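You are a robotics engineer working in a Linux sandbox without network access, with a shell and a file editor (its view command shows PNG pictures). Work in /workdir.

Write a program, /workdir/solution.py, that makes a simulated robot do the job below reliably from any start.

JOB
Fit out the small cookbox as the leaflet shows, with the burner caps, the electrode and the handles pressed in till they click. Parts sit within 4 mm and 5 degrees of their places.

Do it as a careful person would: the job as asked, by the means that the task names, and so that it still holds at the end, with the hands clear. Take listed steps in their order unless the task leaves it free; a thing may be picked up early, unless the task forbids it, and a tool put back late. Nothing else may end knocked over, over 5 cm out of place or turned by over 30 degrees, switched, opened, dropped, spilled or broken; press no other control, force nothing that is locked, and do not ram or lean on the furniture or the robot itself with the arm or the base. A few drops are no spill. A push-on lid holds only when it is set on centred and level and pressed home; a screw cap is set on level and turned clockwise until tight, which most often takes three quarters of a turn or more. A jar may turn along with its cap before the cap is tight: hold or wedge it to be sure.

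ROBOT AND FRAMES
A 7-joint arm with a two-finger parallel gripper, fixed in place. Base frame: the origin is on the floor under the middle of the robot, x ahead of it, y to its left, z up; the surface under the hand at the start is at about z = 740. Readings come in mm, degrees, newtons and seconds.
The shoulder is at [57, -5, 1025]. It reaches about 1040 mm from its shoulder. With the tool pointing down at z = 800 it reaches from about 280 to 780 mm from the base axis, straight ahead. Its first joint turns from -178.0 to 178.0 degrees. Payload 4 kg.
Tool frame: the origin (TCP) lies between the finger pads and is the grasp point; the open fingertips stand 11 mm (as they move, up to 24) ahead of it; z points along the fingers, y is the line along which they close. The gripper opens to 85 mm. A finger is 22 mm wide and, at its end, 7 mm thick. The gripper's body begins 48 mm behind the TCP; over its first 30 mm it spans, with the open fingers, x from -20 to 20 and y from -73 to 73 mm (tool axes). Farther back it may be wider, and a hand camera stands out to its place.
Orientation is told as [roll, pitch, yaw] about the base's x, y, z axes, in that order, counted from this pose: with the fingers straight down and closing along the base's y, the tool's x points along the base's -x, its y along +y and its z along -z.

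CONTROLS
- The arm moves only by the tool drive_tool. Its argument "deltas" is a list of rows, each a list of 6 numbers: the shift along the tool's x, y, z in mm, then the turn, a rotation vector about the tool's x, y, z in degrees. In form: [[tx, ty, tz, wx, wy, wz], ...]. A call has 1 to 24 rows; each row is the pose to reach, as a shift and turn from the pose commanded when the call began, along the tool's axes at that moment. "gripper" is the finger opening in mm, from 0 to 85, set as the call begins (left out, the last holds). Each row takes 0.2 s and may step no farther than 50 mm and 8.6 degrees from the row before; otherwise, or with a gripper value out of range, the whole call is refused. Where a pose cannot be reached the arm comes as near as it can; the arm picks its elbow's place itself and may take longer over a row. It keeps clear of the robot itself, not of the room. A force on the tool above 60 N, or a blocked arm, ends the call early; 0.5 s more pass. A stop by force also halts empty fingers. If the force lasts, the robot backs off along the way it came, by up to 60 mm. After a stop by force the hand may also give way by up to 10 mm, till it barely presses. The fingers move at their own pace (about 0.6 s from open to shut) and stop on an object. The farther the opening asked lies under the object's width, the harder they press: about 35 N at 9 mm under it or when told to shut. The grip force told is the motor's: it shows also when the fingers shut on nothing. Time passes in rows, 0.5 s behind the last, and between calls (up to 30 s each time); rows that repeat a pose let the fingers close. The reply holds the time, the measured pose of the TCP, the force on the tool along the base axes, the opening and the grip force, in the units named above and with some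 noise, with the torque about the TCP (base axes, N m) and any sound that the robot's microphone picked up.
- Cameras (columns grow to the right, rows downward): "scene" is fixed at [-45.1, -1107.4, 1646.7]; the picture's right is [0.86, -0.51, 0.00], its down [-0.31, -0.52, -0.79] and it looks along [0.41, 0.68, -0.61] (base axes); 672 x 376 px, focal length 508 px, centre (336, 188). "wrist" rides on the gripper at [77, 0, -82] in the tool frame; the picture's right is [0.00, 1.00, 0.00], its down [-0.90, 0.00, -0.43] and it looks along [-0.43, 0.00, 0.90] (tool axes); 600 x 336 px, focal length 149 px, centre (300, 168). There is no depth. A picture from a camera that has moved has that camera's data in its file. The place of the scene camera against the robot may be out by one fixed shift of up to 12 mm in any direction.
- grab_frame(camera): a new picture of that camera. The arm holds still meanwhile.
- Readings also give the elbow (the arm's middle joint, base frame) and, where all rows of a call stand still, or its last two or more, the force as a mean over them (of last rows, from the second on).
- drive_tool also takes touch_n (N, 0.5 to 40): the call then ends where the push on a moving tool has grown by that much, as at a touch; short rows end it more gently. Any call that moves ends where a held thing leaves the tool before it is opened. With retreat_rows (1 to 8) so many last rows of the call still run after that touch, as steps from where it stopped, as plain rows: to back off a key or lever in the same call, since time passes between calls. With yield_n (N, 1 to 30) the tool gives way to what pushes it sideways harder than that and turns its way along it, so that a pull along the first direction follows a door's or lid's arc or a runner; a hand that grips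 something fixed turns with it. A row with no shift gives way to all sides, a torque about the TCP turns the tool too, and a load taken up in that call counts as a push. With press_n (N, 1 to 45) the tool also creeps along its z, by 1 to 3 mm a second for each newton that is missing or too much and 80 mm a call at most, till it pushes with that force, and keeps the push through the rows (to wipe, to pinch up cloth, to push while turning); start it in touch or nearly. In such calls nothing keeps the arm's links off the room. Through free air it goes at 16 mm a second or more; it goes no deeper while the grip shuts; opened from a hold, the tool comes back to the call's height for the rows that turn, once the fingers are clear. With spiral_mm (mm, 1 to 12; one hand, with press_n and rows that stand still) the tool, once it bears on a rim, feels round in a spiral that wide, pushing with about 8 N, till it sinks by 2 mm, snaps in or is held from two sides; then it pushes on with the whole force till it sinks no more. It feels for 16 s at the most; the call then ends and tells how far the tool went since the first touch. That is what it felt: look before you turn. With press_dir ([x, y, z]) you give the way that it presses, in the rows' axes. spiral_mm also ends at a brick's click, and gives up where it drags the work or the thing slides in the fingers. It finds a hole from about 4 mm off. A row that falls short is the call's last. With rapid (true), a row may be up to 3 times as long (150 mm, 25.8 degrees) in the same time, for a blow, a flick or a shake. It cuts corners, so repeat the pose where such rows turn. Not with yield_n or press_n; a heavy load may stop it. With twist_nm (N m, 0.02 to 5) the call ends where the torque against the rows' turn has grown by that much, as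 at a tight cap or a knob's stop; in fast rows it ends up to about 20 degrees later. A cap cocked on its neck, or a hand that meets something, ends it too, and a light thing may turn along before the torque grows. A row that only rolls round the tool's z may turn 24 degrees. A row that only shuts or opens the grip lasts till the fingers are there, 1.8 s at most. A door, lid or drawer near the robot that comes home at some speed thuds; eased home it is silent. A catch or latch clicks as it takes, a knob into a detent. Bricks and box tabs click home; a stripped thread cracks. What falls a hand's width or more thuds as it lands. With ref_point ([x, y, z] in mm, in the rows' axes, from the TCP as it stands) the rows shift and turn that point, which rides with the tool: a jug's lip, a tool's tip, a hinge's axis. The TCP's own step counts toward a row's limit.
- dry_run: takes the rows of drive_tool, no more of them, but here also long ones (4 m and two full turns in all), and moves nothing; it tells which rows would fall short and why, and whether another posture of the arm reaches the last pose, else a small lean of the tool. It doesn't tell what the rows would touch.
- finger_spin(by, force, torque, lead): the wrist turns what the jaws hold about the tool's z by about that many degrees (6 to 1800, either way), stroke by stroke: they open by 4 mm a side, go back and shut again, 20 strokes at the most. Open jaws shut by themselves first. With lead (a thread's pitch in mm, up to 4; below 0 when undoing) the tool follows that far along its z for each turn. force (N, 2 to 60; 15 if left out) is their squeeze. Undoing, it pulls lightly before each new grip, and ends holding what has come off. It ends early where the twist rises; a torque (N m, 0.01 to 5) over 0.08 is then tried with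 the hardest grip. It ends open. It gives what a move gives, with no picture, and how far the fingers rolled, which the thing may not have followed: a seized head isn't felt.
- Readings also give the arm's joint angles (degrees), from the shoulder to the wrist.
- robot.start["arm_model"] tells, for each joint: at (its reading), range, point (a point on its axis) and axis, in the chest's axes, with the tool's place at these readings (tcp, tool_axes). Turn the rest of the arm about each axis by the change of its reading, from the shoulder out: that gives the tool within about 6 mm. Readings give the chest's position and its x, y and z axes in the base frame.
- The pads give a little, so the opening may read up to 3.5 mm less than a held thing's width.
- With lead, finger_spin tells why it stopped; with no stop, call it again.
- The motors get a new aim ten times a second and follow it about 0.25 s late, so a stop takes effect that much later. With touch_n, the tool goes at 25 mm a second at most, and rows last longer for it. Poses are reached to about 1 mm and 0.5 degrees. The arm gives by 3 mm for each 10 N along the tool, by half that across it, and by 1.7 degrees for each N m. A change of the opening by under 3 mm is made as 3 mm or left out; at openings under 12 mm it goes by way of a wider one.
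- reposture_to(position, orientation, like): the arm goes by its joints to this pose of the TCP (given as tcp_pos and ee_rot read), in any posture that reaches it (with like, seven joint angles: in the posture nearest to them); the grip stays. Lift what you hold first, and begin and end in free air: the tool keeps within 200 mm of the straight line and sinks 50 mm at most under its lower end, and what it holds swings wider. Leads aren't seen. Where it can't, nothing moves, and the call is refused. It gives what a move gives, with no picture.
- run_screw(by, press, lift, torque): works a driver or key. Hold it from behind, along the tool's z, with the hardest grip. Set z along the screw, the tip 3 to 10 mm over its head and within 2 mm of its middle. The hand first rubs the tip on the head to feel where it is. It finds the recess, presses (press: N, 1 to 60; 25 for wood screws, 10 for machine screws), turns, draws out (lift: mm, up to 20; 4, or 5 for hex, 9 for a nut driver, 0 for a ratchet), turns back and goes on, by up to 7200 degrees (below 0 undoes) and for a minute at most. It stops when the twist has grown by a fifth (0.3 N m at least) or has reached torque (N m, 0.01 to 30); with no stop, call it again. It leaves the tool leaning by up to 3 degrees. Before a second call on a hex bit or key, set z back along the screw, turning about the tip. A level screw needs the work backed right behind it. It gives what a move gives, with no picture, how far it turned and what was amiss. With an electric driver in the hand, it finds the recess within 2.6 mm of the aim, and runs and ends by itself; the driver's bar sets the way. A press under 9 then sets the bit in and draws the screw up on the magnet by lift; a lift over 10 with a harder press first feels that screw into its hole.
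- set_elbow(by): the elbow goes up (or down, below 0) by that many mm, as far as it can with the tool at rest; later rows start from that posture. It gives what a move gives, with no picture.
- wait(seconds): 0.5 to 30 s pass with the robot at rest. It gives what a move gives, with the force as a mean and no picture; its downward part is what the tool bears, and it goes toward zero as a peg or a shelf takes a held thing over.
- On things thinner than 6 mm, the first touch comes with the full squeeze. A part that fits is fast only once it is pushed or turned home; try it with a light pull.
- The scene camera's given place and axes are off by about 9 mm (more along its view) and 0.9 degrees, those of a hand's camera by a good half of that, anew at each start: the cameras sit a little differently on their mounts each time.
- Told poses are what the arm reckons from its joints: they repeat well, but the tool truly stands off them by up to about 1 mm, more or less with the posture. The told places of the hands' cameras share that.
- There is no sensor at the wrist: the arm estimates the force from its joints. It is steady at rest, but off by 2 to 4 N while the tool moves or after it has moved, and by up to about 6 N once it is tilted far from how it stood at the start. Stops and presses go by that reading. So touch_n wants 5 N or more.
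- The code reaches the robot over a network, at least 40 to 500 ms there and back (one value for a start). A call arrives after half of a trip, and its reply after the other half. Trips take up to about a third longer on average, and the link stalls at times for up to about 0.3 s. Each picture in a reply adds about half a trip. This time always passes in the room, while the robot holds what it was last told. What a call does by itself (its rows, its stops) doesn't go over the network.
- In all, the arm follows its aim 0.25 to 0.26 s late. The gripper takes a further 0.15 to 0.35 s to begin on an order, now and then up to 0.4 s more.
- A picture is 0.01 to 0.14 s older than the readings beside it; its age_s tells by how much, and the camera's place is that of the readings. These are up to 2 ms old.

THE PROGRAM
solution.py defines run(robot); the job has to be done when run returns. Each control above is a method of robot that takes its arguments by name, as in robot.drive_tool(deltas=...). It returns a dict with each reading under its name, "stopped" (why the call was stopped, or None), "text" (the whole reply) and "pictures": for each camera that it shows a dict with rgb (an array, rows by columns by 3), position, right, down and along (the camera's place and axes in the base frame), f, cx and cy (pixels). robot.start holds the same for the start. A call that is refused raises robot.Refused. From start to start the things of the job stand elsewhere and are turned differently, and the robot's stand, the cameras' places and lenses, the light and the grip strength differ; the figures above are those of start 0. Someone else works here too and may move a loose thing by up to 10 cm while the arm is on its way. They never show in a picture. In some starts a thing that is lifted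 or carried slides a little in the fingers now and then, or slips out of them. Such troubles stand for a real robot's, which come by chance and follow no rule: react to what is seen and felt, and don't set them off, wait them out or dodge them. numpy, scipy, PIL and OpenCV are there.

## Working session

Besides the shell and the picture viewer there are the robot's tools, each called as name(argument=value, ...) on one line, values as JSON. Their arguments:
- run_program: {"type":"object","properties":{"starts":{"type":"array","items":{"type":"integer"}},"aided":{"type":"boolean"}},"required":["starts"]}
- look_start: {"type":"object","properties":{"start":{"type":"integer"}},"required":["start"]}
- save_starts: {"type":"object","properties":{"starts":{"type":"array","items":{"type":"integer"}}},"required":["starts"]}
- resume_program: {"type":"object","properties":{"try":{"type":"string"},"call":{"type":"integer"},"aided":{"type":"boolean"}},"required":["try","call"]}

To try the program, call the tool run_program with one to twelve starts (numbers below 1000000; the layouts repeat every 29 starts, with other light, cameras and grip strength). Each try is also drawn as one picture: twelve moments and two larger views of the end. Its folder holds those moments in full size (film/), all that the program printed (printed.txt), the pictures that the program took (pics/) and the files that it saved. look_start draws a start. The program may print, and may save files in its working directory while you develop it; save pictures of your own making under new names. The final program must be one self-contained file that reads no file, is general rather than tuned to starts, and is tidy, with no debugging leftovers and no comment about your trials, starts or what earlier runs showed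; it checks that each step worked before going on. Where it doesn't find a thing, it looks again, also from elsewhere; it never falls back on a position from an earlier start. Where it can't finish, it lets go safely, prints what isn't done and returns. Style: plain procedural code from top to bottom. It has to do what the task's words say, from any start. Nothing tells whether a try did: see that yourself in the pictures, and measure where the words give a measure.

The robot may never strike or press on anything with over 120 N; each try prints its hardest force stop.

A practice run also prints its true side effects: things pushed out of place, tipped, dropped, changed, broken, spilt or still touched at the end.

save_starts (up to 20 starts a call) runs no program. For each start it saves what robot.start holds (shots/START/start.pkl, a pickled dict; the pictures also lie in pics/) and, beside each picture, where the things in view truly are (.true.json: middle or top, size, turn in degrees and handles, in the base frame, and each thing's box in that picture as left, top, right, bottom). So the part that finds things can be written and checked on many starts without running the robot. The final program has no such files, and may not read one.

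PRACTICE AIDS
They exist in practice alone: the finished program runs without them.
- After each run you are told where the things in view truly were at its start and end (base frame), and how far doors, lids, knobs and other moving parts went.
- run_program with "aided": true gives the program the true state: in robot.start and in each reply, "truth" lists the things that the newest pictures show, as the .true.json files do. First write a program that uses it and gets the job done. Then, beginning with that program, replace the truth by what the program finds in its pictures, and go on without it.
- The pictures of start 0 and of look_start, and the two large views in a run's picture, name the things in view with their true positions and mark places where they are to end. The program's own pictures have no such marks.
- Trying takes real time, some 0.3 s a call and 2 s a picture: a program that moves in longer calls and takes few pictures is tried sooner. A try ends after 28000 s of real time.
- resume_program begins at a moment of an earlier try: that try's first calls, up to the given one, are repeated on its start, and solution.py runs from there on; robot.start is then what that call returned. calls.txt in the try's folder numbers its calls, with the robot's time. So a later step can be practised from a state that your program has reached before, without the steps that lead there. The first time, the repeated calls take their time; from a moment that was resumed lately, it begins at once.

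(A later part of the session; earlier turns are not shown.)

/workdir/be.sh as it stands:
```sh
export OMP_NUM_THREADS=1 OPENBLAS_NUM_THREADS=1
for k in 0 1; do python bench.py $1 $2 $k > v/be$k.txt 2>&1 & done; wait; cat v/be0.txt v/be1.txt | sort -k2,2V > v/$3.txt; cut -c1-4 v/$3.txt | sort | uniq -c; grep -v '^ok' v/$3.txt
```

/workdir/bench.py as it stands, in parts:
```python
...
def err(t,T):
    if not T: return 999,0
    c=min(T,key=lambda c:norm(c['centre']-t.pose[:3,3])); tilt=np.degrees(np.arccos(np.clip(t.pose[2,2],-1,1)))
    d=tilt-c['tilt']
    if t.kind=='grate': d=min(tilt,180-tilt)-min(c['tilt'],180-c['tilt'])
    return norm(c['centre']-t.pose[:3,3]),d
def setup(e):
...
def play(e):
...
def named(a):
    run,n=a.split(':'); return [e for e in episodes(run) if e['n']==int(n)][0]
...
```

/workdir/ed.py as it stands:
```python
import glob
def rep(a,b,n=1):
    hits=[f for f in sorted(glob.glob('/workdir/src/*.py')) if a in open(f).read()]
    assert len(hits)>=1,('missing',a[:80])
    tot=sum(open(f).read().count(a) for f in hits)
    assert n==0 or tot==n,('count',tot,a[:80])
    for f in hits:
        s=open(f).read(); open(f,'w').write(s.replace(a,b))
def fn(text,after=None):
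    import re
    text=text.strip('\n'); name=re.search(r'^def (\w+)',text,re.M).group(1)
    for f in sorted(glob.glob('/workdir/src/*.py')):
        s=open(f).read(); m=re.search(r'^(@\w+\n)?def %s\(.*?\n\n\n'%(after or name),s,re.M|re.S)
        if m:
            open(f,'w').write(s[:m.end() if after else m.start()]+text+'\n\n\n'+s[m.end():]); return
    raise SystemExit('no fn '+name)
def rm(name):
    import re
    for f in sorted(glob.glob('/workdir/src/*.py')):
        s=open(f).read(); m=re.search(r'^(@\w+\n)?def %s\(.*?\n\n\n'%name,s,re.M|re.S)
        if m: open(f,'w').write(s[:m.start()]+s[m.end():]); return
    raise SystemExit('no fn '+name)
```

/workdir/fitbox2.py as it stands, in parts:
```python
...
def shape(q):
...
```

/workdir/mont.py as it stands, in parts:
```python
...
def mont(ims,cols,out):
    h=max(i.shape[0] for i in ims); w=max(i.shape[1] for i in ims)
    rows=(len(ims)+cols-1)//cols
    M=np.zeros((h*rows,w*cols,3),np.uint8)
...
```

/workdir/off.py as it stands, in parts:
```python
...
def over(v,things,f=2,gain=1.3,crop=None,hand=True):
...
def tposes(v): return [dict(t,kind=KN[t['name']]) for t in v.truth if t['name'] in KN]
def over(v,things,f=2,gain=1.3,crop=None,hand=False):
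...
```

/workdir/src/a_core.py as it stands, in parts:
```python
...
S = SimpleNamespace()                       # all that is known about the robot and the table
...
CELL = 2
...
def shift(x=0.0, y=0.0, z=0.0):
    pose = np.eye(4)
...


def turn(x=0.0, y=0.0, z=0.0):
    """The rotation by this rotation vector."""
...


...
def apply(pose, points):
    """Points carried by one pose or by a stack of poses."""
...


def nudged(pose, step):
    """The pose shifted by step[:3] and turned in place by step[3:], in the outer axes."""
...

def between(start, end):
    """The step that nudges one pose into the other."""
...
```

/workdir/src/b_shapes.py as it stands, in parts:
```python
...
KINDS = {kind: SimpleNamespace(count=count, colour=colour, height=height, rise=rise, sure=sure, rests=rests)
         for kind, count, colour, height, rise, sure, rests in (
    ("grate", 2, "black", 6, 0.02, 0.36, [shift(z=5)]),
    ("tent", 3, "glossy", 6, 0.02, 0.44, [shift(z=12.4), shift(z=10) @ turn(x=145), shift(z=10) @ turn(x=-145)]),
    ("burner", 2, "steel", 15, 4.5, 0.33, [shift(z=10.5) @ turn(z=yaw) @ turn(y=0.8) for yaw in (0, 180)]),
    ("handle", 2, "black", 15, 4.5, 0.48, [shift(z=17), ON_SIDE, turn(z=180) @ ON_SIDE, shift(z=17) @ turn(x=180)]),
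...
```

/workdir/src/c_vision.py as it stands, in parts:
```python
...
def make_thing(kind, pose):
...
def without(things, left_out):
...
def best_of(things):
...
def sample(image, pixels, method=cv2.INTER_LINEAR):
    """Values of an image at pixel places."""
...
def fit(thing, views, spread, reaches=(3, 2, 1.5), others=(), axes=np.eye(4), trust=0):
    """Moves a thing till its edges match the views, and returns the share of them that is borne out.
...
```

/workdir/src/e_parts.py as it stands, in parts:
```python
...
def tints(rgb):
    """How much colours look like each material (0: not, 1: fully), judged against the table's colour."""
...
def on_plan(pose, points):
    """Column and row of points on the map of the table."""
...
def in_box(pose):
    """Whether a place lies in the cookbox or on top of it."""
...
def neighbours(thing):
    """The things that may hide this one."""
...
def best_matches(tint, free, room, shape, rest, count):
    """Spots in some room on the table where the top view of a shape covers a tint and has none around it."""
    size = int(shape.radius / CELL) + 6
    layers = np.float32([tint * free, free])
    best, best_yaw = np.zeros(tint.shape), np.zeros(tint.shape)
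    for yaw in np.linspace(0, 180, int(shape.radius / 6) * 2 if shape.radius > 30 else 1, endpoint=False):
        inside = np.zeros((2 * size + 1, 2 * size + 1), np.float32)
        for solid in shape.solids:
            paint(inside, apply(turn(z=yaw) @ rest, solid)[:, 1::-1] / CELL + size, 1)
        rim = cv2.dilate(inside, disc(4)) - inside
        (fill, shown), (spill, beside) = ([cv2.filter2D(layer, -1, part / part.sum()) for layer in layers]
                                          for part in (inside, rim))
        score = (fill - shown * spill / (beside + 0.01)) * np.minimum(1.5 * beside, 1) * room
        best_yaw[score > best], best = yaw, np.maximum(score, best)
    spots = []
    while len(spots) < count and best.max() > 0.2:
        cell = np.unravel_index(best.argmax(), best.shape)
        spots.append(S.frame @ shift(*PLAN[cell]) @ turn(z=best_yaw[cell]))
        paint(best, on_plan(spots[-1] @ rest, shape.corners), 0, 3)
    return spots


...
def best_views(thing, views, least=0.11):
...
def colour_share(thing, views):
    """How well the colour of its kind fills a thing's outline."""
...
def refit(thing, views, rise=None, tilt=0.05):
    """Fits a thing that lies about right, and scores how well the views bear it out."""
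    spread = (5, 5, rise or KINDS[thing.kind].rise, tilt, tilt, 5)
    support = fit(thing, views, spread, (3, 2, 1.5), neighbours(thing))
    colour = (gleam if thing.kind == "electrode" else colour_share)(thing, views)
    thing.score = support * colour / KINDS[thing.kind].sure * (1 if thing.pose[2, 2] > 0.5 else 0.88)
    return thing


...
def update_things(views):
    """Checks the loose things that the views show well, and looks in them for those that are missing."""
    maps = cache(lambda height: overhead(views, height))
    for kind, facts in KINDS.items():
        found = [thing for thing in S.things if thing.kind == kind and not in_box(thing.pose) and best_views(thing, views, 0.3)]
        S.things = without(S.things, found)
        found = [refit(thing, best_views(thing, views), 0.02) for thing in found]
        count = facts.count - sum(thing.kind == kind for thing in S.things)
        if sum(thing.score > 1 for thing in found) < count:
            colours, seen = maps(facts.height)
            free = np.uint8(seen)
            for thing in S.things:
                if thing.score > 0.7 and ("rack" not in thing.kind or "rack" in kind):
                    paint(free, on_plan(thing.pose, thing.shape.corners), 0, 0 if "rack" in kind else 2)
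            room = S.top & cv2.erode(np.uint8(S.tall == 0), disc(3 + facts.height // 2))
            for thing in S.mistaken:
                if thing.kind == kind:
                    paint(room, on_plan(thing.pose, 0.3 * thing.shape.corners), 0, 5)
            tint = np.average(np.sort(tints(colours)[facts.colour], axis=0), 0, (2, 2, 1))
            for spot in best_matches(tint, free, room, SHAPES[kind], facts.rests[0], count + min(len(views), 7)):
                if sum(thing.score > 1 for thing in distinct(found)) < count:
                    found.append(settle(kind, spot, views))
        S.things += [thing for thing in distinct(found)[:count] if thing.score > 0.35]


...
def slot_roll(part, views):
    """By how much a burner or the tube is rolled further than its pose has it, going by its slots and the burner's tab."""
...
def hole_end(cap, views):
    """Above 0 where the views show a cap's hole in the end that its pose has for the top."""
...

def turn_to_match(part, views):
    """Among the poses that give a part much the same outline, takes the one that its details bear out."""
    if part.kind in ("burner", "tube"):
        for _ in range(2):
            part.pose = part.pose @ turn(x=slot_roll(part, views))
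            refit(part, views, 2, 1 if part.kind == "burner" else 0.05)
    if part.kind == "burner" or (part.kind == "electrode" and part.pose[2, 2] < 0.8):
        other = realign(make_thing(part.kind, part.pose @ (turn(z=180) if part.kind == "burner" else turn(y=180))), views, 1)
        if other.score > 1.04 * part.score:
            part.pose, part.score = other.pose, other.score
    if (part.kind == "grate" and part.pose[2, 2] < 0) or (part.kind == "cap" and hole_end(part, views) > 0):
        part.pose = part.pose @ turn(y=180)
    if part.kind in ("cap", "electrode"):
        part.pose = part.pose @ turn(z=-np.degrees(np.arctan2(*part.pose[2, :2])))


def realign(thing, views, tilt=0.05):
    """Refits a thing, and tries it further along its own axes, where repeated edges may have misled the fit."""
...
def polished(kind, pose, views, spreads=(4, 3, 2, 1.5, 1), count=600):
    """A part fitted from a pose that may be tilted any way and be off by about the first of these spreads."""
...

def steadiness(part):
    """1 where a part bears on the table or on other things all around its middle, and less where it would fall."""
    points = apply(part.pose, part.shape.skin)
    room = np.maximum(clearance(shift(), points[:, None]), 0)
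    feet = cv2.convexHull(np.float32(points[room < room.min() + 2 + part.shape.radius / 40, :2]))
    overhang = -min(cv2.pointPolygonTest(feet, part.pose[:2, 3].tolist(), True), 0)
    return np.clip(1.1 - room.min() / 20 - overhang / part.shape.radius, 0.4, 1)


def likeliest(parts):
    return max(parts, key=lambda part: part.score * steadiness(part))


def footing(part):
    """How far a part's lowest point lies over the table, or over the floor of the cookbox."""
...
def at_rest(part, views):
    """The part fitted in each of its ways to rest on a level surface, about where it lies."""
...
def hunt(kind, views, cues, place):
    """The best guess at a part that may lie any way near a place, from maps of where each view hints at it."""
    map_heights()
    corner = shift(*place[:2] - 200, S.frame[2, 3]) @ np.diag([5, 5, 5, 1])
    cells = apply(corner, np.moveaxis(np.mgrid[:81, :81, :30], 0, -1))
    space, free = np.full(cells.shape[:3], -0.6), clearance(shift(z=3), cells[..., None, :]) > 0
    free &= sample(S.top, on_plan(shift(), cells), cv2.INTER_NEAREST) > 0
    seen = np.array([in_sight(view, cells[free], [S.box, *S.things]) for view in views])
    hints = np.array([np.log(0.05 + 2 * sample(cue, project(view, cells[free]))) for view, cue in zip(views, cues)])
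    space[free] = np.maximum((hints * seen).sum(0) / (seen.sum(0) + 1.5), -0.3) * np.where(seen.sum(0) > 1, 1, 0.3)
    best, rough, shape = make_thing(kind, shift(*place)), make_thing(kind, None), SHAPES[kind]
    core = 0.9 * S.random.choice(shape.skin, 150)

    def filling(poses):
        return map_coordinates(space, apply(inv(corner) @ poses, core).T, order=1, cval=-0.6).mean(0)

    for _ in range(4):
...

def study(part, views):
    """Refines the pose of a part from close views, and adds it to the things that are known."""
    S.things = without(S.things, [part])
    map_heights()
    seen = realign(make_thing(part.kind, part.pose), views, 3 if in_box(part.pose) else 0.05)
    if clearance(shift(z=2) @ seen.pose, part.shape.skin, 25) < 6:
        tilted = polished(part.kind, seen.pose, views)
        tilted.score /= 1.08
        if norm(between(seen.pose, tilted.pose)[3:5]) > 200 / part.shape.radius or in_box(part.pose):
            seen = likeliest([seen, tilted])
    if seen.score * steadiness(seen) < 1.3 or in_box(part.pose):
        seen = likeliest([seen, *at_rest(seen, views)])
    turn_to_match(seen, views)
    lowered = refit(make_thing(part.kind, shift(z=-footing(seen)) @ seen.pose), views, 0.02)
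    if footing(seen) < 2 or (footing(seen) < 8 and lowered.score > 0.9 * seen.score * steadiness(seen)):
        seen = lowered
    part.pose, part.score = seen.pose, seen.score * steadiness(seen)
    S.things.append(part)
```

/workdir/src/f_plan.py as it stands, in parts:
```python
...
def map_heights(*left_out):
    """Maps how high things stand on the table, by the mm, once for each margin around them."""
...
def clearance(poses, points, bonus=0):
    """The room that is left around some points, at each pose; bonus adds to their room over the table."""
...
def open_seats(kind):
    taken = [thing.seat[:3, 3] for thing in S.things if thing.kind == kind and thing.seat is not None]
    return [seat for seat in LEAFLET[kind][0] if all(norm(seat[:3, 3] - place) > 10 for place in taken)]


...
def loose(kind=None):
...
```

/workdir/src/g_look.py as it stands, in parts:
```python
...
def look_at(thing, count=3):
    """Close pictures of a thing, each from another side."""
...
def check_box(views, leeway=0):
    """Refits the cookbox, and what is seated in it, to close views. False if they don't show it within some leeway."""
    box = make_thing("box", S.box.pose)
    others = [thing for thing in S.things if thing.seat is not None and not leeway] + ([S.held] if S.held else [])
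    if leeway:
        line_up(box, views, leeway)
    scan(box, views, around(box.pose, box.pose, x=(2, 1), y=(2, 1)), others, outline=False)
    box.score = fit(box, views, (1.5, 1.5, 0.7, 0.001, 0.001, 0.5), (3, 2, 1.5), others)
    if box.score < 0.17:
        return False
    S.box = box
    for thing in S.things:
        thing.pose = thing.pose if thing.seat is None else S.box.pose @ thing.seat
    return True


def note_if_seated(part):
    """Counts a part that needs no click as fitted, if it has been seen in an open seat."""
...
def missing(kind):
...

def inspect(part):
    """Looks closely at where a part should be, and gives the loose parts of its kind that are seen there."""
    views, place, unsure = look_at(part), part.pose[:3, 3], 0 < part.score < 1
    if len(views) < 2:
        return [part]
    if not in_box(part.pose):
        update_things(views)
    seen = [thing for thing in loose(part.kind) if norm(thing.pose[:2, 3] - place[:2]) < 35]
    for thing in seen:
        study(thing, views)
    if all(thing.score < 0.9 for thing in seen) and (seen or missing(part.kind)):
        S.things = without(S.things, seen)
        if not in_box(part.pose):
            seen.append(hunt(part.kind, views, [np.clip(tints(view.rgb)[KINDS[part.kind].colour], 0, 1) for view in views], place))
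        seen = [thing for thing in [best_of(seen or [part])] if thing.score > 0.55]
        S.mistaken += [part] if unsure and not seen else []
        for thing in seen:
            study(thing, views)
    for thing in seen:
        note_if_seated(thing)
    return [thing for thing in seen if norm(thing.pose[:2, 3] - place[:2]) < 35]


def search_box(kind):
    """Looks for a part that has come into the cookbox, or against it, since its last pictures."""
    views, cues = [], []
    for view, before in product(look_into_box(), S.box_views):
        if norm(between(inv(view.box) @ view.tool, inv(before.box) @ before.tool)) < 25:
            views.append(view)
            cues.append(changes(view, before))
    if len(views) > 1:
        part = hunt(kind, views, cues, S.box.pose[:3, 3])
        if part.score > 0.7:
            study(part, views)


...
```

View /workdir/v/a.png

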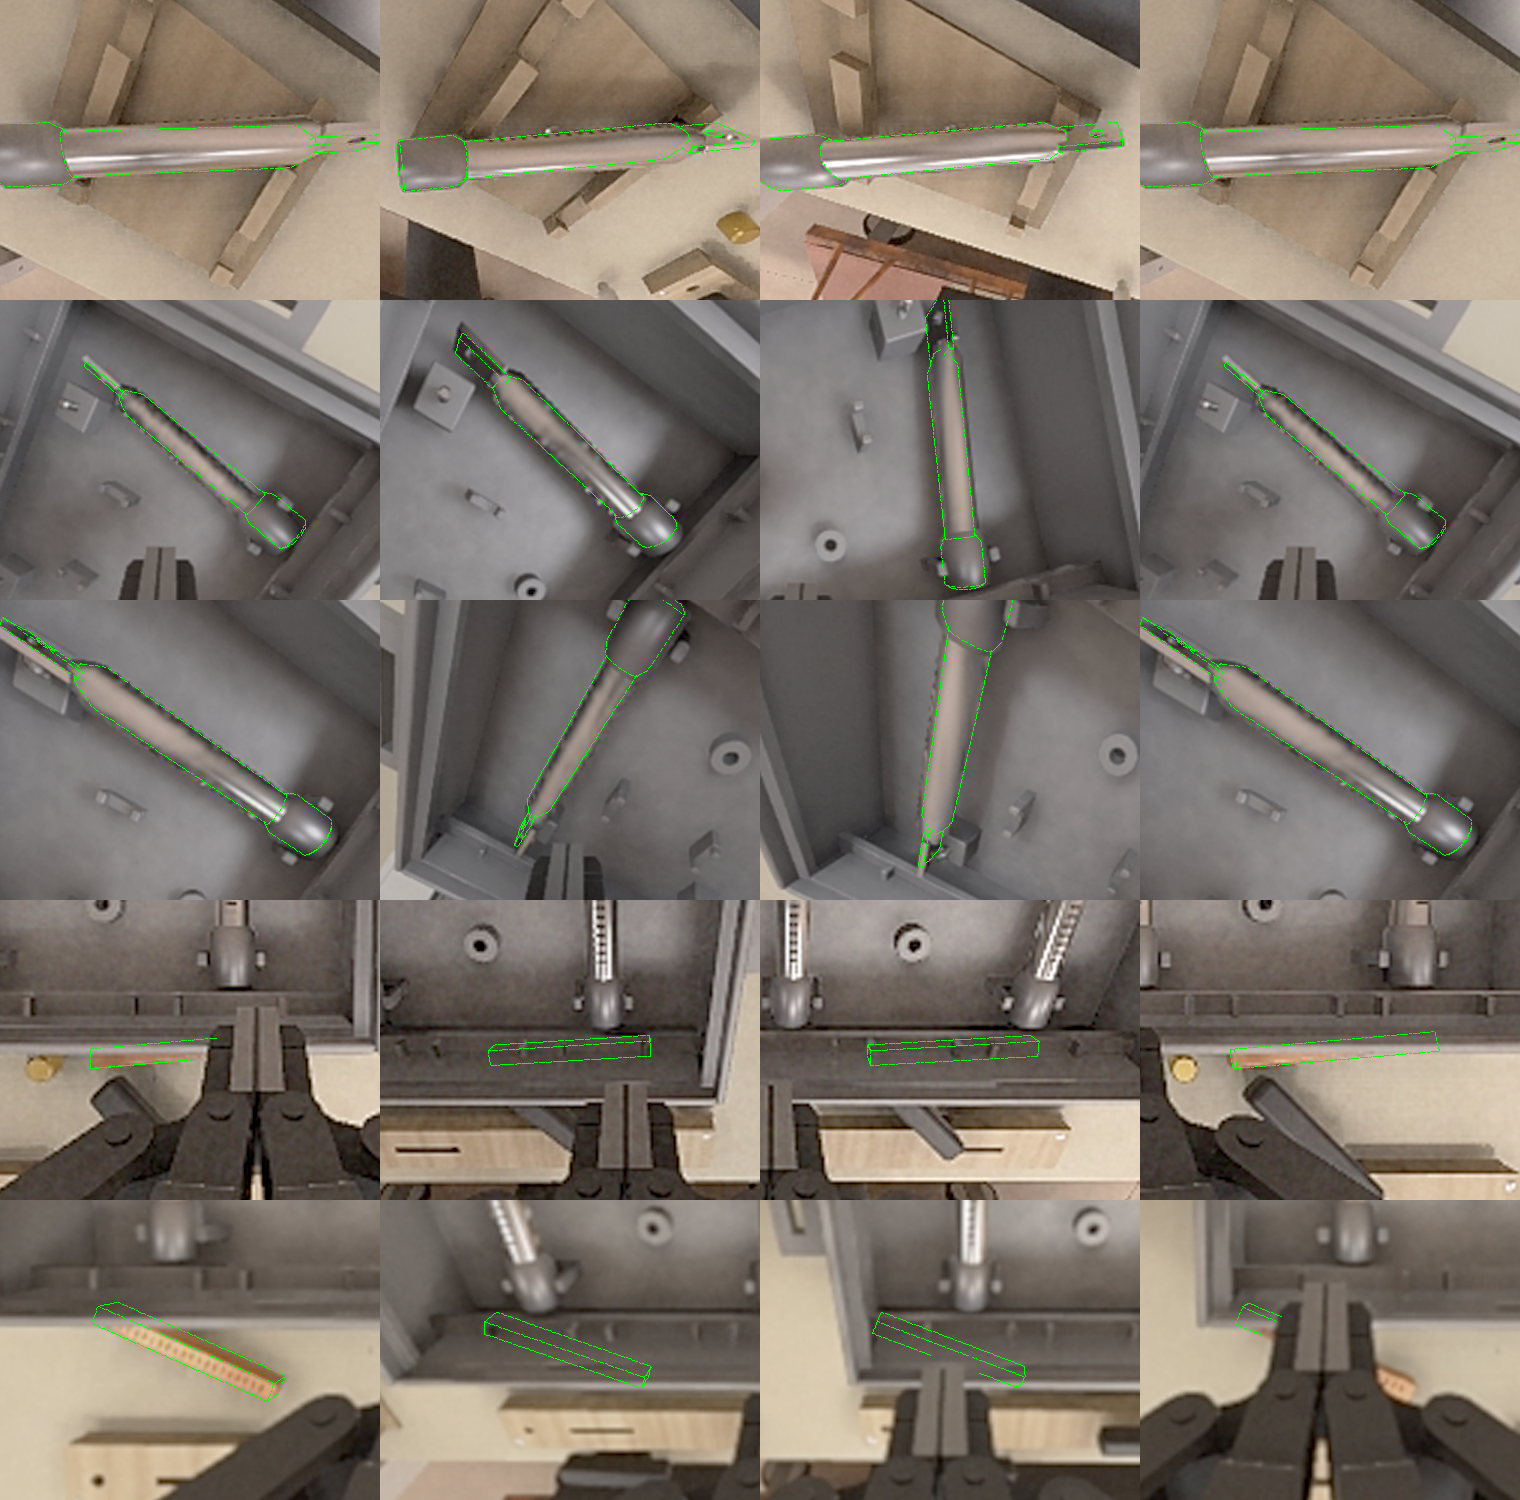

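```bash
cd /workdir && python - <<'EOF'
from ed import *
fn('''
def study(part, views):
    """Refines the pose of a part from close views, and adds it to the things that are known."""
    S.things = without(S.things, [part])
    map_heights()
    seen, slant = realign(make_thing(part.kind, part.pose), views, 3 if in_box(part.pose) else 0.05), 200 / part.shape.radius
    propped = clearance(shift(z=2) @ seen.pose, part.shape.skin, 25) < 6
    if propped:
        tilted = polished(part.kind, seen.pose, views)
        if norm(between(seen.pose, tilted.pose)[3:5]) > slant or in_box(part.pose):
            seen = likeliest(seen, [tilted])
    if seen.score * steadiness(seen) < 1.3 or in_box(part.pose):
        seen = likeliest(seen, at_rest(seen, views))
    turn_to_match(seen, views)
    for _ in range(16 if propped and seen.score * steadiness(seen) < 1.3 else 0):
        trial = make_thing(part.kind, nudged(seen.pose, S.random.normal(0, (1.5, 1.5, 4, slant, slant, slant / 2))))
        seen = likeliest(seen, [refit(refit(trial, views, 3, 3), views, 3, 3)])
    turn_to_match(seen, views)
    lowered = refit(make_thing(part.kind, shift(z=-footing(seen)) @ seen.pose), views, 0.02)
    if footing(seen) < 2 or (footing(seen) < 8 and lowered.score > 0.9 * seen.score * steadiness(seen)):
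        seen = lowered
    part.pose, part.score = seen.pose, seen.score * steadiness(seen)
    S.things.append(part)
''')
fn('''
def likeliest(part, rivals):
    """The fit of a part that is borne out best and would stay put; a rival has to be clearly better."""
    return max([part, *rivals], key=lambda thing: thing.score * steadiness(thing) * (1.06 if thing is part else 1))
''')
rep('''        for _ in range(2):
            part.pose = part.pose @ turn(x=slot_roll(part, views))
            refit(part, views, 2, 1 if part.kind == "burner" else 0.05)
''','''        part.pose = part.pose @ turn(x=slot_roll(part, views))
        refit(part, views, 2, 1 if part.kind == "burner" else 0.05)
''')
EOF
time bash be.sh 015,016,017 odd b2
```

```text
Still running in the background as job /tmp/bash_jobs.1000/8e4e7453d5da (pid 6691).
```

```bash
cat /tmp/bash_jobs.1000/8e4e7453d5da/stdout | sed 's/_start/_/'; cd /workdir;  export OMP_NUM_THREADS=1 OPENBLAS_NUM_THREADS=1; python bench.py 016_start10:267 016_start13:330 016_start13:344 016_start14:222 016_start11:311
```

```text
     21 BAD 
      3 MISS
    210 ok  
MISS 015_9:72 cap  2s
MISS 015_9:75 cap  2s
MISS 015_9:78 cap  2s
BAD  015_7:27 burner s1.2 e1/-0 s1.1 e6/-2 5s
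BAD  015_8:35 burner s1.0 e3/-31 28s
BAD  015_8:45 burner s1.0 e4/-10 6s
BAD  016_10:111 tube box s1.8 e5/74 9s
BAD  016_10:271 handle s1.3 e38/3 2s
BAD  016_10:275 handle s1.4 e34/7 2s
BAD  016_11:46 burner box s1.1 e2/35 28s
BAD  016_11:311 handle s0.9 e205/-85 19s
BAD  016_11:314 handle s1.0 e189/86 4s
BAD  016_13:239 tent s1.1 e187/-40 32s
BAD  016_13:242 tent s1.0 e187/-75 5s
BAD  016_13:327 handle box s1.3 e10/-88 15s
BAD  016_13:330 handle s1.2 e7/-78 5s
BAD  016_13:334 handle s1.3 e8/-78 5s
BAD  016_13:344 handle s1.1 e8/-76 6s
BAD  016_13:354 handle s1.1 e10/-72 6s
BAD  016_13:372 handle s1.1 e1/-0 s1.2 e16/-90 3s
BAD  016_14:215 handle box s0.6 e11/28 20s
BAD  016_14:222 handle s0.6 e10/-86 16s
BAD  017_48:129 tent box s0.9 e24/-108 11s
BAD  017_49:216 handle s0.5 e7/-78 8s
ok   016_start10:267 handle s1.4 e2/3 2s
BAD  016_start13:330 handle s1.2 e7/-78 5s
BAD  016_start13:344 handle s1.1 e8/-76 5s
BAD  016_start14:222 handle s0.6 e10/-86 13s
BAD  016_start11:311 handle s0.9 e205/-85 16s
```

View /workdir/v/a.png

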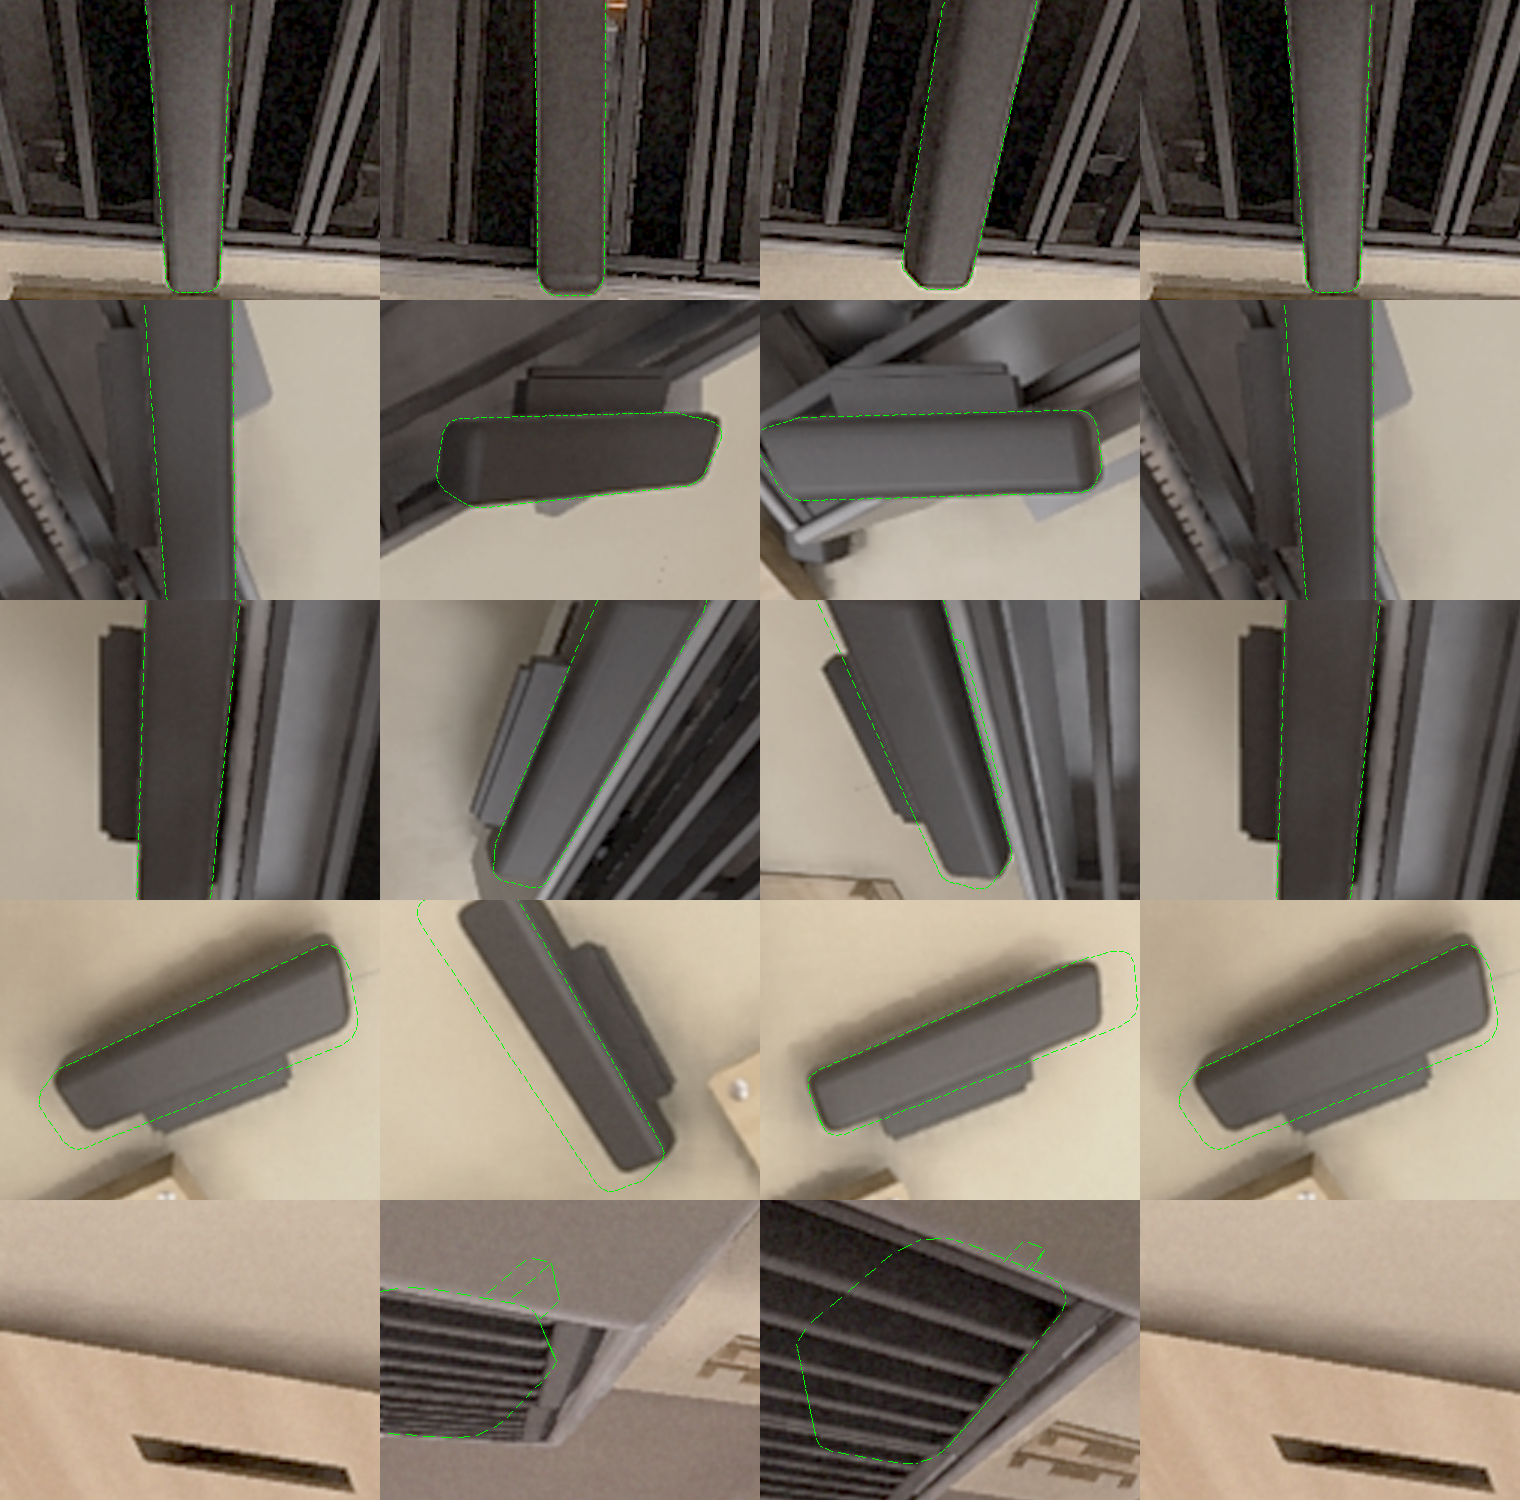

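```bash
cd /workdir;  export OMP_NUM_THREADS=1 OPENBLAS_NUM_THREADS=1; cat > t11.py <<'EOF'
from bench import *
def tr(name):
    f=getattr(off,name)
    def g(*a,**k):
        r=f(*a,**k); 
        if name=='at_rest': r=list(r)
        for t in (r if isinstance(r,list) else [r or a[0]]):
            if t.kind==E['kind']:
                map_heights(t) if name=='settle' else 0
                print('  ',name,'s%.2f st%.2f'%(t.score,steadiness(t)),(inv(S.frame)@t.pose)[:3,3].round(),'e%.0f/%.0f'%err(t,T))
        return r
    setattr(off,name,g)
for n in sys.argv[1].split(','): tr(n)
for a in sys.argv[2:]:
    E=named(a); V,p=setup(E); T=[x for w in V for x in tposes(w) if x['kind']==E['kind']]
    print([(t.kind,(inv(S.frame)@t.pose)[:3,3].round().tolist(),round(t.score,1)) for t in S.things if t.seat is None],{str(apply(inv(S.frame),t['centre']).round()) for t in T})
    print(play(E))
EOF
python t11.py settle,at_rest,study,hunt 016_start14:222 017_start49:216 016_start11:311 016_start13:239 | sed 's/np.float64//g'
```

```text
[('burner rack', [-194.0, 325.0, 0.0], (1.1)), ('handle rack', [-223.0, 0.0, 0.0], (1.6)), ('handle', [-174.0, -189.0, 10.0], (1.1))] {'[  0. 155.  83.]', '[-174. -186.   10.]'}
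   settle s0.86 st1.00 [-174. -186.   10.] e1/0
   settle s0.35 st1.00 [-206.  -63.    9.] e128/-0
   settle s0.08 st1.00 [-192.   13.   15.] e200/90
   settle s0.25 st1.00 [-205. -113.    9.] e80/-0
   at_rest s0.56 st1.00 [-173. -188.   13.] e4/-90
   at_rest s0.86 st1.00 [-174. -186.   10.] e1/0
   at_rest s0.54 st1.00 [-163. -187.   10.] e11/-0
   at_rest s0.51 st1.00 [-169. -186.   16.] e8/90
   study s0.84 st1.00 [-174. -185.   10.] e1/0
   hunt s0.96 st1.00 [-169. -186.    5.] e7/-86
   at_rest s0.56 st1.00 [-173. -188.   14.] e4/-90
   at_rest s0.86 st1.00 [-174. -186.   10.] e1/0
   at_rest s0.54 st1.00 [-163. -187.   10.] e11/-0
   at_rest s0.51 st1.00 [-169. -186.   16.] e8/90
   study s0.59 st1.00 [-167. -186.   17.] e10/-86
BAD  016_start14:222 handle s0.6 e10/-86 13s
[('handle rack', [-223.0, -0.0, 0.0], (2.2)), ('handle', [59.0, 219.0, 10.0], (1.2)), ('burner rack', [-192.0, 326.0, -0.0], (1.4))] {'[   0. -155.   83.]', '[ 60. 220.  10.]'}
   at_rest s1.38 st1.00 [ 65. 215.   4.] e10/-90
   at_rest s1.28 st1.00 [ 60. 219.  10.] e1/0
   at_rest s0.82 st1.00 [ 68. 212.   9.] e12/0
   at_rest s0.78 st1.00 [ 65. 215.  14.] e8/90
   study s0.69 st1.00 [ 66. 215.  17.] e10/-90
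   hunt s1.50 st1.00 [ 63. 216.   4.] e8/-78
   study s0.47 st1.00 [ 62. 218.  17.] e7/-78
BAD  017_start49:216 handle s0.5 e7/-78 4s
[('handle rack', [-226.0, -0.0, 0.0], (1.7)), ('burner rack', [-196.0, 326.0, -0.0], (1.6)), ('handle', [-190.0, -253.0, 10.0], (0.7))] {'[-190. -254.   10.]', '[ -3. 154.  83.]'}
   settle s0.81 st1.00 [-189. -253.   10.] e1/0
   settle s0.64 st1.00 [-303. -272.    7.] e115/-0
   settle s0.66 st1.00 [-304. -205.    7.] e124/-0
   settle s0.09 st1.00 [-207.  -58.    8.] e196/-0
   at_rest s0.67 st1.00 [-185. -251.   17.] e9/-90
   at_rest s0.81 st1.00 [-189. -253.   10.] e1/0
   at_rest s0.60 st1.00 [-184. -243.    9.] e12/0
   at_rest s0.46 st1.00 [-186. -248.   17.] e10/90
   study s0.79 st1.00 [-189. -253.   10.] e1/0
   hunt s0.94 st1.00 [-90. -92.  92.] e207/-85
   at_rest s0.75 st1.00 [-92. -82.  89.] e212/-90
   at_rest s0.64 st1.00 [-90. -96.  92.] e203/-0
   at_rest s0.73 st1.00 [-89. -86.  92.] e212/-0
   at_rest s0.56 st1.00 [-98. -82.  90.] e210/90
   study s0.90 st1.00 [-90. -95.  93.] e205/-85
BAD  016_start11:311 handle s0.9 e205/-85 19s
[('grate', [86.0, -333.0, 5.0], (2.0)), ('handle', [-223.0, 77.0, 22.0], (1.6)), ('grate', [-169.0, -313.0, 5.0], (2.0)), ('handle', [-154.0, -100.0, 9.0], (1.3)), ('handle rack', [-223.0, -0.0, 0.0], (1.8)), ('burner rack', [-192.0, 326.0, -0.0], (1.7)), ('tent', [-17.0, 299.0, 94.0], (1.3))] {'[ 0. -1. 66.]', '[-17. 298.  97.]', '[-1. 71. 66.]'}
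   settle s0.05 st1.00 [174. 272.  12.] e211/-90
   settle s0.21 st1.00 [ 45. 392.  10.] e142/55
   settle s0.13 st1.00 [ -3. 164.  10.] e109/145
   settle s0.02 st1.00 [ 43. 480.  10.] e210/55
   at_rest s0.08 st0.40 [-27. 301.  96.] e10/-90
   at_rest s0.08 st0.40 [ -9. 307. 100.] e13/55
   at_rest s0.04 st0.40 [-12. 297.  93.] e7/55
   study s0.85 st1.00 [-17. 299.  97.] e1/-0
   hunt s1.16 st1.00 [ -8. 112.  84.] e46/50
   at_rest s0.61 st1.00 [-9. 94. 80.] e28/0
   at_rest s0.38 st1.00 [ -9. 102.  64.] e33/145
   at_rest s0.78 st1.00 [ -7. 108.  79.] e40/145
   study s1.05 st1.00 [ -8. 112.  84.] e46/50
BAD  016_start13:239 tent s1.1 e187/-40 29s
```

```bash
cd /workdir;  export OMP_NUM_THREADS=1 OPENBLAS_NUM_THREADS=1; cat > t12.py <<'EOF'
from bench import *
I=[]
for a in sys.argv[1:]:
    E=named(a); V,p=setup(E); refit(p,V,0.02); refit(p,V,2); print(p.score,colour_share(p,V),fit(p,V,[1e-3]*6,others=neighbours(p)),footing(p))
    I+=[over(v,[p],4,1.8,(p.pose[:3,3],520,400)) for v in V]
mont(I,3,'v/a.png')
EOF
python t12.py 016_start14:222 017_start49:216 016_start11:311
```

```text
0.8627149181370739 0.7829362792947204 0.6008084761201399 -0.29217923503840665
1.2770274034209552 0.9164960644490555 0.7581954497881478 -0.4361055829623865
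0.813989063580046 0.6033825426341312 0.7338624485931768 -0.4609020343536258
```

View /workdir/v/a.png

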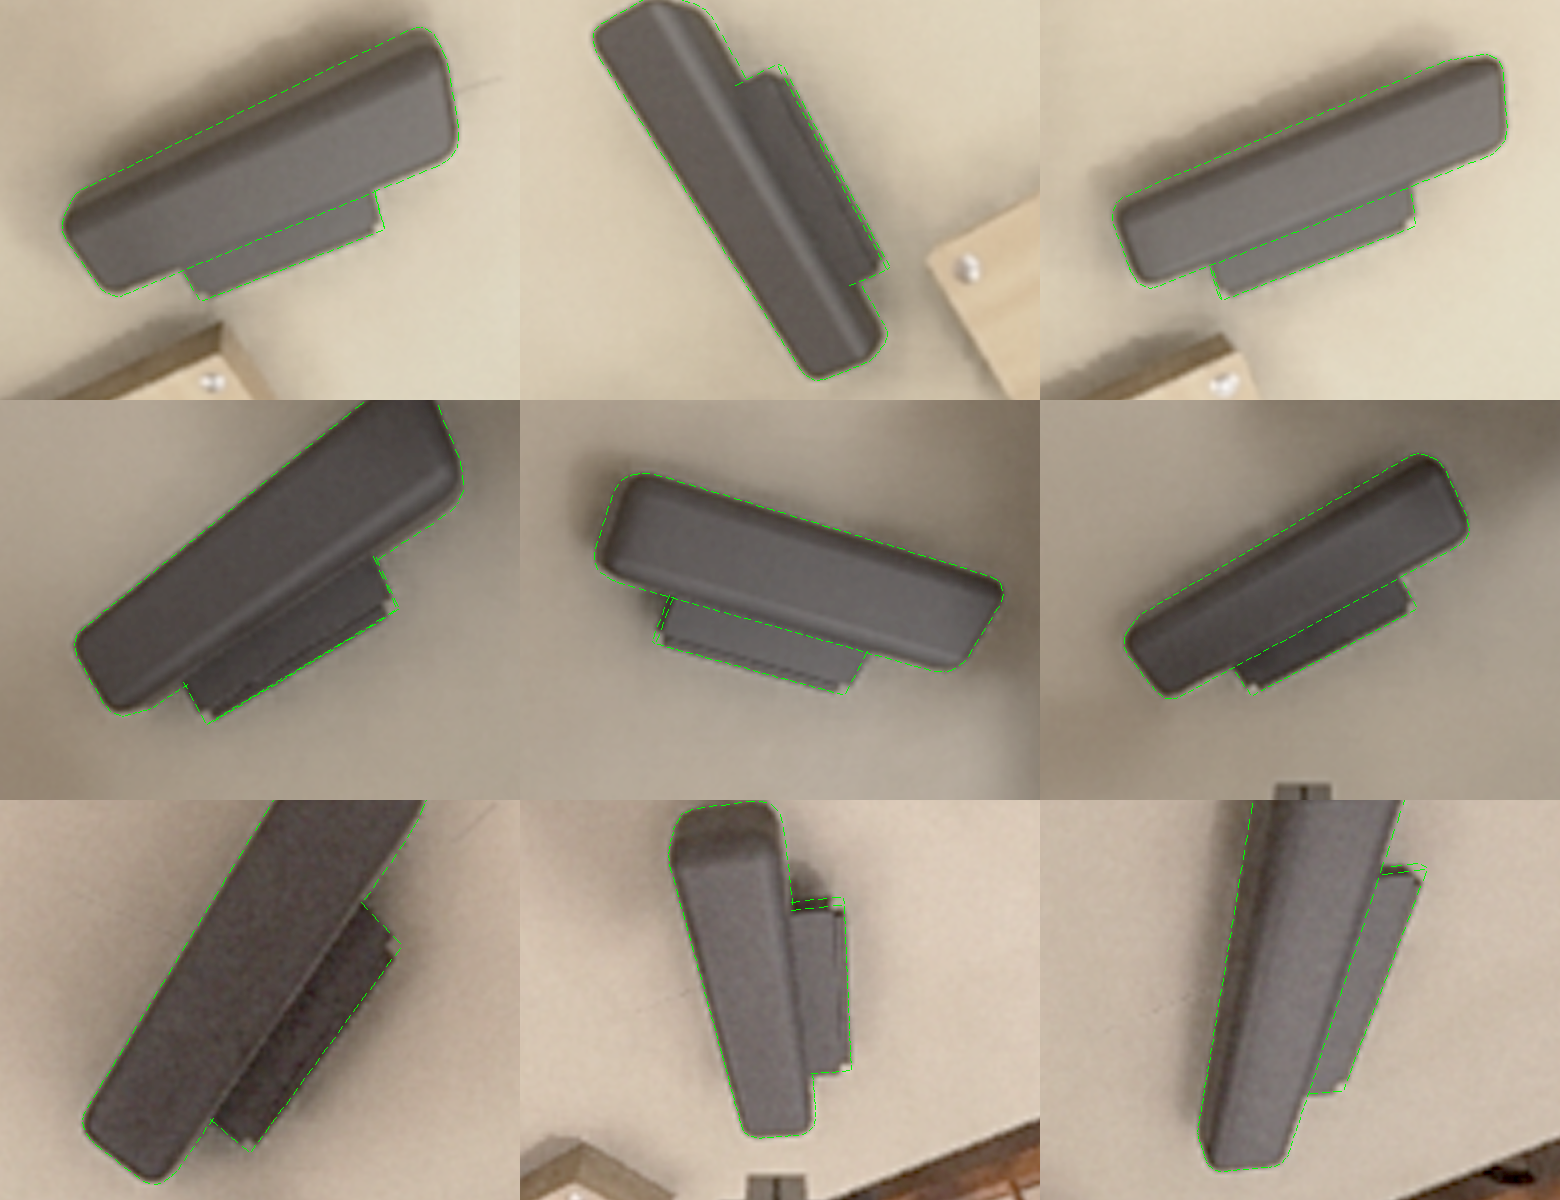

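```bash
cd /workdir && python - <<'EOF'
from ed import *
rep('''    thing.score = support * colour / KINDS[thing.kind].sure * (1 if thing.pose[2, 2] > 0.5 else 0.88)
''','''    toppled = 1.15 if thing.kind == "handle" else 0.88      # where a handle's tab meets its grip, no edge shows
    thing.score = support * colour / KINDS[thing.kind].sure * (1 if thing.pose[2, 2] > 0.5 else toppled)
''')
fn('''
def steadiness(part):
    """1 where a part bears on something all around its middle; less where it would fall, or reaches into something."""
    points, sunk = apply(part.pose, part.shape.skin), max(-footing(part), 2.5)
    room = np.maximum(clearance(shift(), points[:, None]), 0)
    feet = cv2.convexHull(np.float32(points[room < room.min() + 2 + part.shape.radius / 40, :2]))
    overhang = -min(cv2.pointPolygonTest(feet, part.pose[:2, 3].tolist(), True), 0)
    fixed = np.concatenate([apply(inv(part.pose) @ thing.pose, thing.shape.skin) for thing in [S.box, *seated()]])
    fixed = fixed[(abs(fixed) < part.shape.corners.max(0)).all(1)]
    for planes in part.shape.planes:
        sunk = -(fixed @ planes[:, :3].T + planes[:, 3]).max(1).min(initial=-sunk)
    return np.clip(1.35 - sunk / 10 - room.min() / 20 - overhang / part.shape.radius, 0.4, 1)
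''')
fn('''
def seated():
    return [thing for thing in S.things if thing.seat is not None]
''',after='loose')
rep("others = [thing for thing in S.things if thing.seat is not None and not leeway] + (","others = ([] if leeway else seated()) + (")
rep("for thing in S.things if thing.kind == kind and thing.seat is not None]","for thing in seated() if thing.kind == kind]")
rep('''    for thing in S.things:
        thing.pose = thing.pose if thing.seat is None else S.box.pose @ thing.seat
''','''    for thing in seated():
        thing.pose = S.box.pose @ thing.seat
''')
fn('''
def turn_to_match(part, views):
    """Among the poses that give a part much the same outline, the one that its details bear out."""
    if part.kind in ("burner", "tube"):
        part.pose = part.pose @ turn(x=slot_roll(part, views))
        refit(part, views, 2, 1 if part.kind == "burner" else 0.05)
    turns = {"burner": [turn(z=180)], "electrode": [turn(y=180)] if part.pose[2, 2] < 0.8 else [],
             "handle": [shift(z=5.5) @ turn(x=roll) @ shift(z=-5.5) for roll in (90, 180, 270)]}.get(part.kind, [])
    part = likeliest(part, [realign(make_thing(part.kind, part.pose @ way), views, 1) for way in turns])
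    if (part.kind == "grate" and part.pose[2, 2] < 0) or (part.kind == "cap" and hole_end(part, views) > 0):
        part.pose = part.pose @ turn(y=180)
    if part.kind in ("cap", "electrode"):
        part.pose = part.pose @ turn(z=-np.degrees(np.arctan2(*part.pose[2, :2])))
    return part
''')
rep("    turn_to_match(seen, views)","    seen = turn_to_match(seen, views)",2)
rep('''    free &= sample(S.top, on_plan(shift(), cells), cv2.INTER_NEAREST) > 0
''','''    free &= sample(S.top, on_plan(shift(), cells), cv2.INTER_NEAREST) > 0
    free &= in_box(shift(*place)) | (abs(apply(inv(S.box.pose), cells))[..., :2] > (110, 140)).any(-1)
''')
fn('''
def inspect(part):
    """Looks closely at where a part should be, and gives the loose parts of its kind that are seen there."""
    views, place, unsure = look_at(part), part.pose[:3, 3], 0 < part.score < 1
    if len(views) < 2:
        return [part]
    if not in_box(part.pose):
        update_things(views)
    seen = [study(thing, views) for thing in loose(part.kind) if norm(thing.pose[:2, 3] - place[:2]) < 35]
    if all(thing.score < 0.9 for thing in seen) and (seen or missing(part.kind)):
        S.things = without(S.things, seen)
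        if not in_box(part.pose):
            cues = [np.clip(tints(view.rgb)[KINDS[part.kind].colour], 0, 1) for view in views]
            seen.append(study(hunt(part.kind, views, cues, place), views))
            seen[-1].score *= 0.85
        seen = [thing for thing in [best_of(seen or [part])] if thing.score > 0.55]
        S.things += seen
        S.mistaken += [part] if unsure and not seen else []
    for thing in seen:
        note_if_seated(thing)
    return [thing for thing in seen if norm(thing.pose[:2, 3] - place[:2]) < 35]
''')
rep('''    """Refines the pose of a part from close views, and adds it to the things that are known."""
    S.things = without(S.things, [part])
''','''    """Refines the pose and the score of a part from close views."""
    known, S.things = S.things, without(S.things, [part])
''')
rep('''    part.pose, part.score = seen.pose, seen.score * steadiness(seen)
    S.things.append(part)
''','''    part.pose, part.score, S.things = seen.pose, seen.score * steadiness(seen), known
    return part
''')
rep('''        if part.score > 0.7:
            study(part, views)
''','''        if part.score > 0.6 and study(part, views).score > 0.6:
            S.things.append(part)
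''')
rep('''        found = [refit(thing, best_views(thing, views), 0.02) for thing in found]
''','''        for thing, score in [(thing, thing.score) for thing in found]:
            if refit(thing, best_views(thing, views), 0.02).score > 0.65:
                thing.score = max(thing.score, min(score, 1.01))
''')
rep('''    size = int(shape.radius / CELL) + 6
''','''    size = int(shape.radius / CELL) + 6
    if shape.radius < 30:       # strips along walls and edges are no small parts
        tint = tint - np.max([cv2.morphologyEx(tint, cv2.MORPH_OPEN, np.ones(bar)) for bar in ((1, 25), (25, 1))], 0).clip(0)
''')
EOF
export OMP_NUM_THREADS=1 OPENBLAS_NUM_THREADS=1; (python t10.py 015,016,017 > v/t10.txt 2>&1 &) ; python bench.py $(grep -v '^ok' v/b2.txt | awk '{print $2}') | sed 's/_start/_/'; cat v/t10.txt
```

```text
MISS 015_9:72 cap  2s
MISS 015_9:75 cap  2s
MISS 015_9:78 cap  2s
BAD  015_7:27 burner s1.2 e1/-0 s1.1 e6/-2 5s
BAD  015_8:35 burner s0.8 e4/-13 28s
BAD  015_8:45 burner s1.0 e4/-10 9s
BAD  016_10:111 tube box s1.8 e5/74 14s
BAD  016_10:271 handle s1.5 e41/94 7s
BAD  016_10:275 handle s1.4 e34/7 7s
ok   016_11:46 burner box s1.2 e1/-1 29s
ok   016_11:311 handle s1.0 e1/0 1s
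BAD  016_11:314 handle s0.8 e193/86 5s
ok   016_13:239 tent s0.8 e1/-0 15s
BAD  016_13:242 tent s1.0 e187/-75 5s
ok   016_13:327 handle box s1.5 e1/5 16s
BAD  016_13:330 handle s1.2 e7/-78 7s
ok   016_13:334 handle s1.4 e1/0 4s
BAD  016_13:344 handle s1.3 e12/0 7s
ok   016_13:354 handle s1.4 e1/0 4s
ok   016_13:372 handle s1.5 e1/-0 1s
ok   016_14:215 handle box s1.2 e1/3 20s
ok   016_14:222 handle s1.1 e1/0 1s
BAD  017_48:129 tent box s0.9 e20/-109 24s
ok   017_49:216 handle s1.6 e1/-0 1s
015_start0 1.0,1.0/0.2 -,1.6/0.2 2.0,2.0/0.2 1.8,1.7/0.1 1.9,1.9/0.5 1.9,2.0/0.2 1.5,1.5/0.3
015_start1 1.0,1.0/0.3 -,-/0.1 -,-/0.4 -,-/0.1 1.4,1.5/0.1 1.4,1.4/0.8 1.4,1.3/0.4
015_start2 1.9,1.9/0.3 1.9,1.9/0.2 2.1,2.1/0.1 2.1,2.2/0.1 -,-/0.3 2.3,2.3/0.3 1.7,1.7/0.1
015_start3 1.6,1.6/0.2 2.0,-/1.1 2.2,2.3/0.3 -,-/0.2 1.9,2.0/0.5 1.7,-/0.3 1.9,1.8/0.3
015_start4 0.4,0.4/0.2 -,-/0.4 -,-/0.1 1.1,1.1/0.3 0.9,0.9/0.2 2.0,2.0/0.2 0.9,0.9/0.4
015_start5 0.9,-/0.2 1.3,1.3/0.1 -,-/0.3 2.0,2.0/0.3 -,-/0.0 -,-/0.1 1.2,1.2/0.5
015_start6 1.1,1.1/0.2 2.0,2.0/0.6 1.8,1.8/0.3 1.4,1.7/0.8 1.2,1.2/0.2 -,-/0.4 1.2,1.2/0.4
015_start7 1.5,1.5/0.3 1.3,1.3/0.1 -,2.2/0.7 -,-/0.0 -,-/0.2 -,-/- 1.5,1.5/0.0
015_start8 2.1,2.1/0.6 2.3,2.3/0.2 2.4,2.4/0.2 2.0,2.1/0.3 1.5,1.5/1.1 2.4,2.4/0.4 1.9,1.9/0.2
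015_start9 1.3,1.3/0.2 1.7,1.7/0.2 -,-/0.3 1.8,1.8/0.4 -,-/0.0 -,-/0.0 -,-/0.2
016_start10 1.4,1.4/0.3 1.6,1.6/0.1 1.5,-/0.7 2.0,2.0/0.2 -,-/0.4 -,-/0.6 2.0,2.0/0.2
016_start11 1.2,1.2/0.3 -,-/0.4 -,-/0.0 2.6,2.6/0.4 -,-/0.7 -,-/0.6 1.7,1.8/0.3
016_start13 1.6,-/0.2 2.2,2.1/0.3 2.3,-/0.6 -,-/0.5 -,-/0.8 -,-/0.3 1.6,1.6/0.0
```

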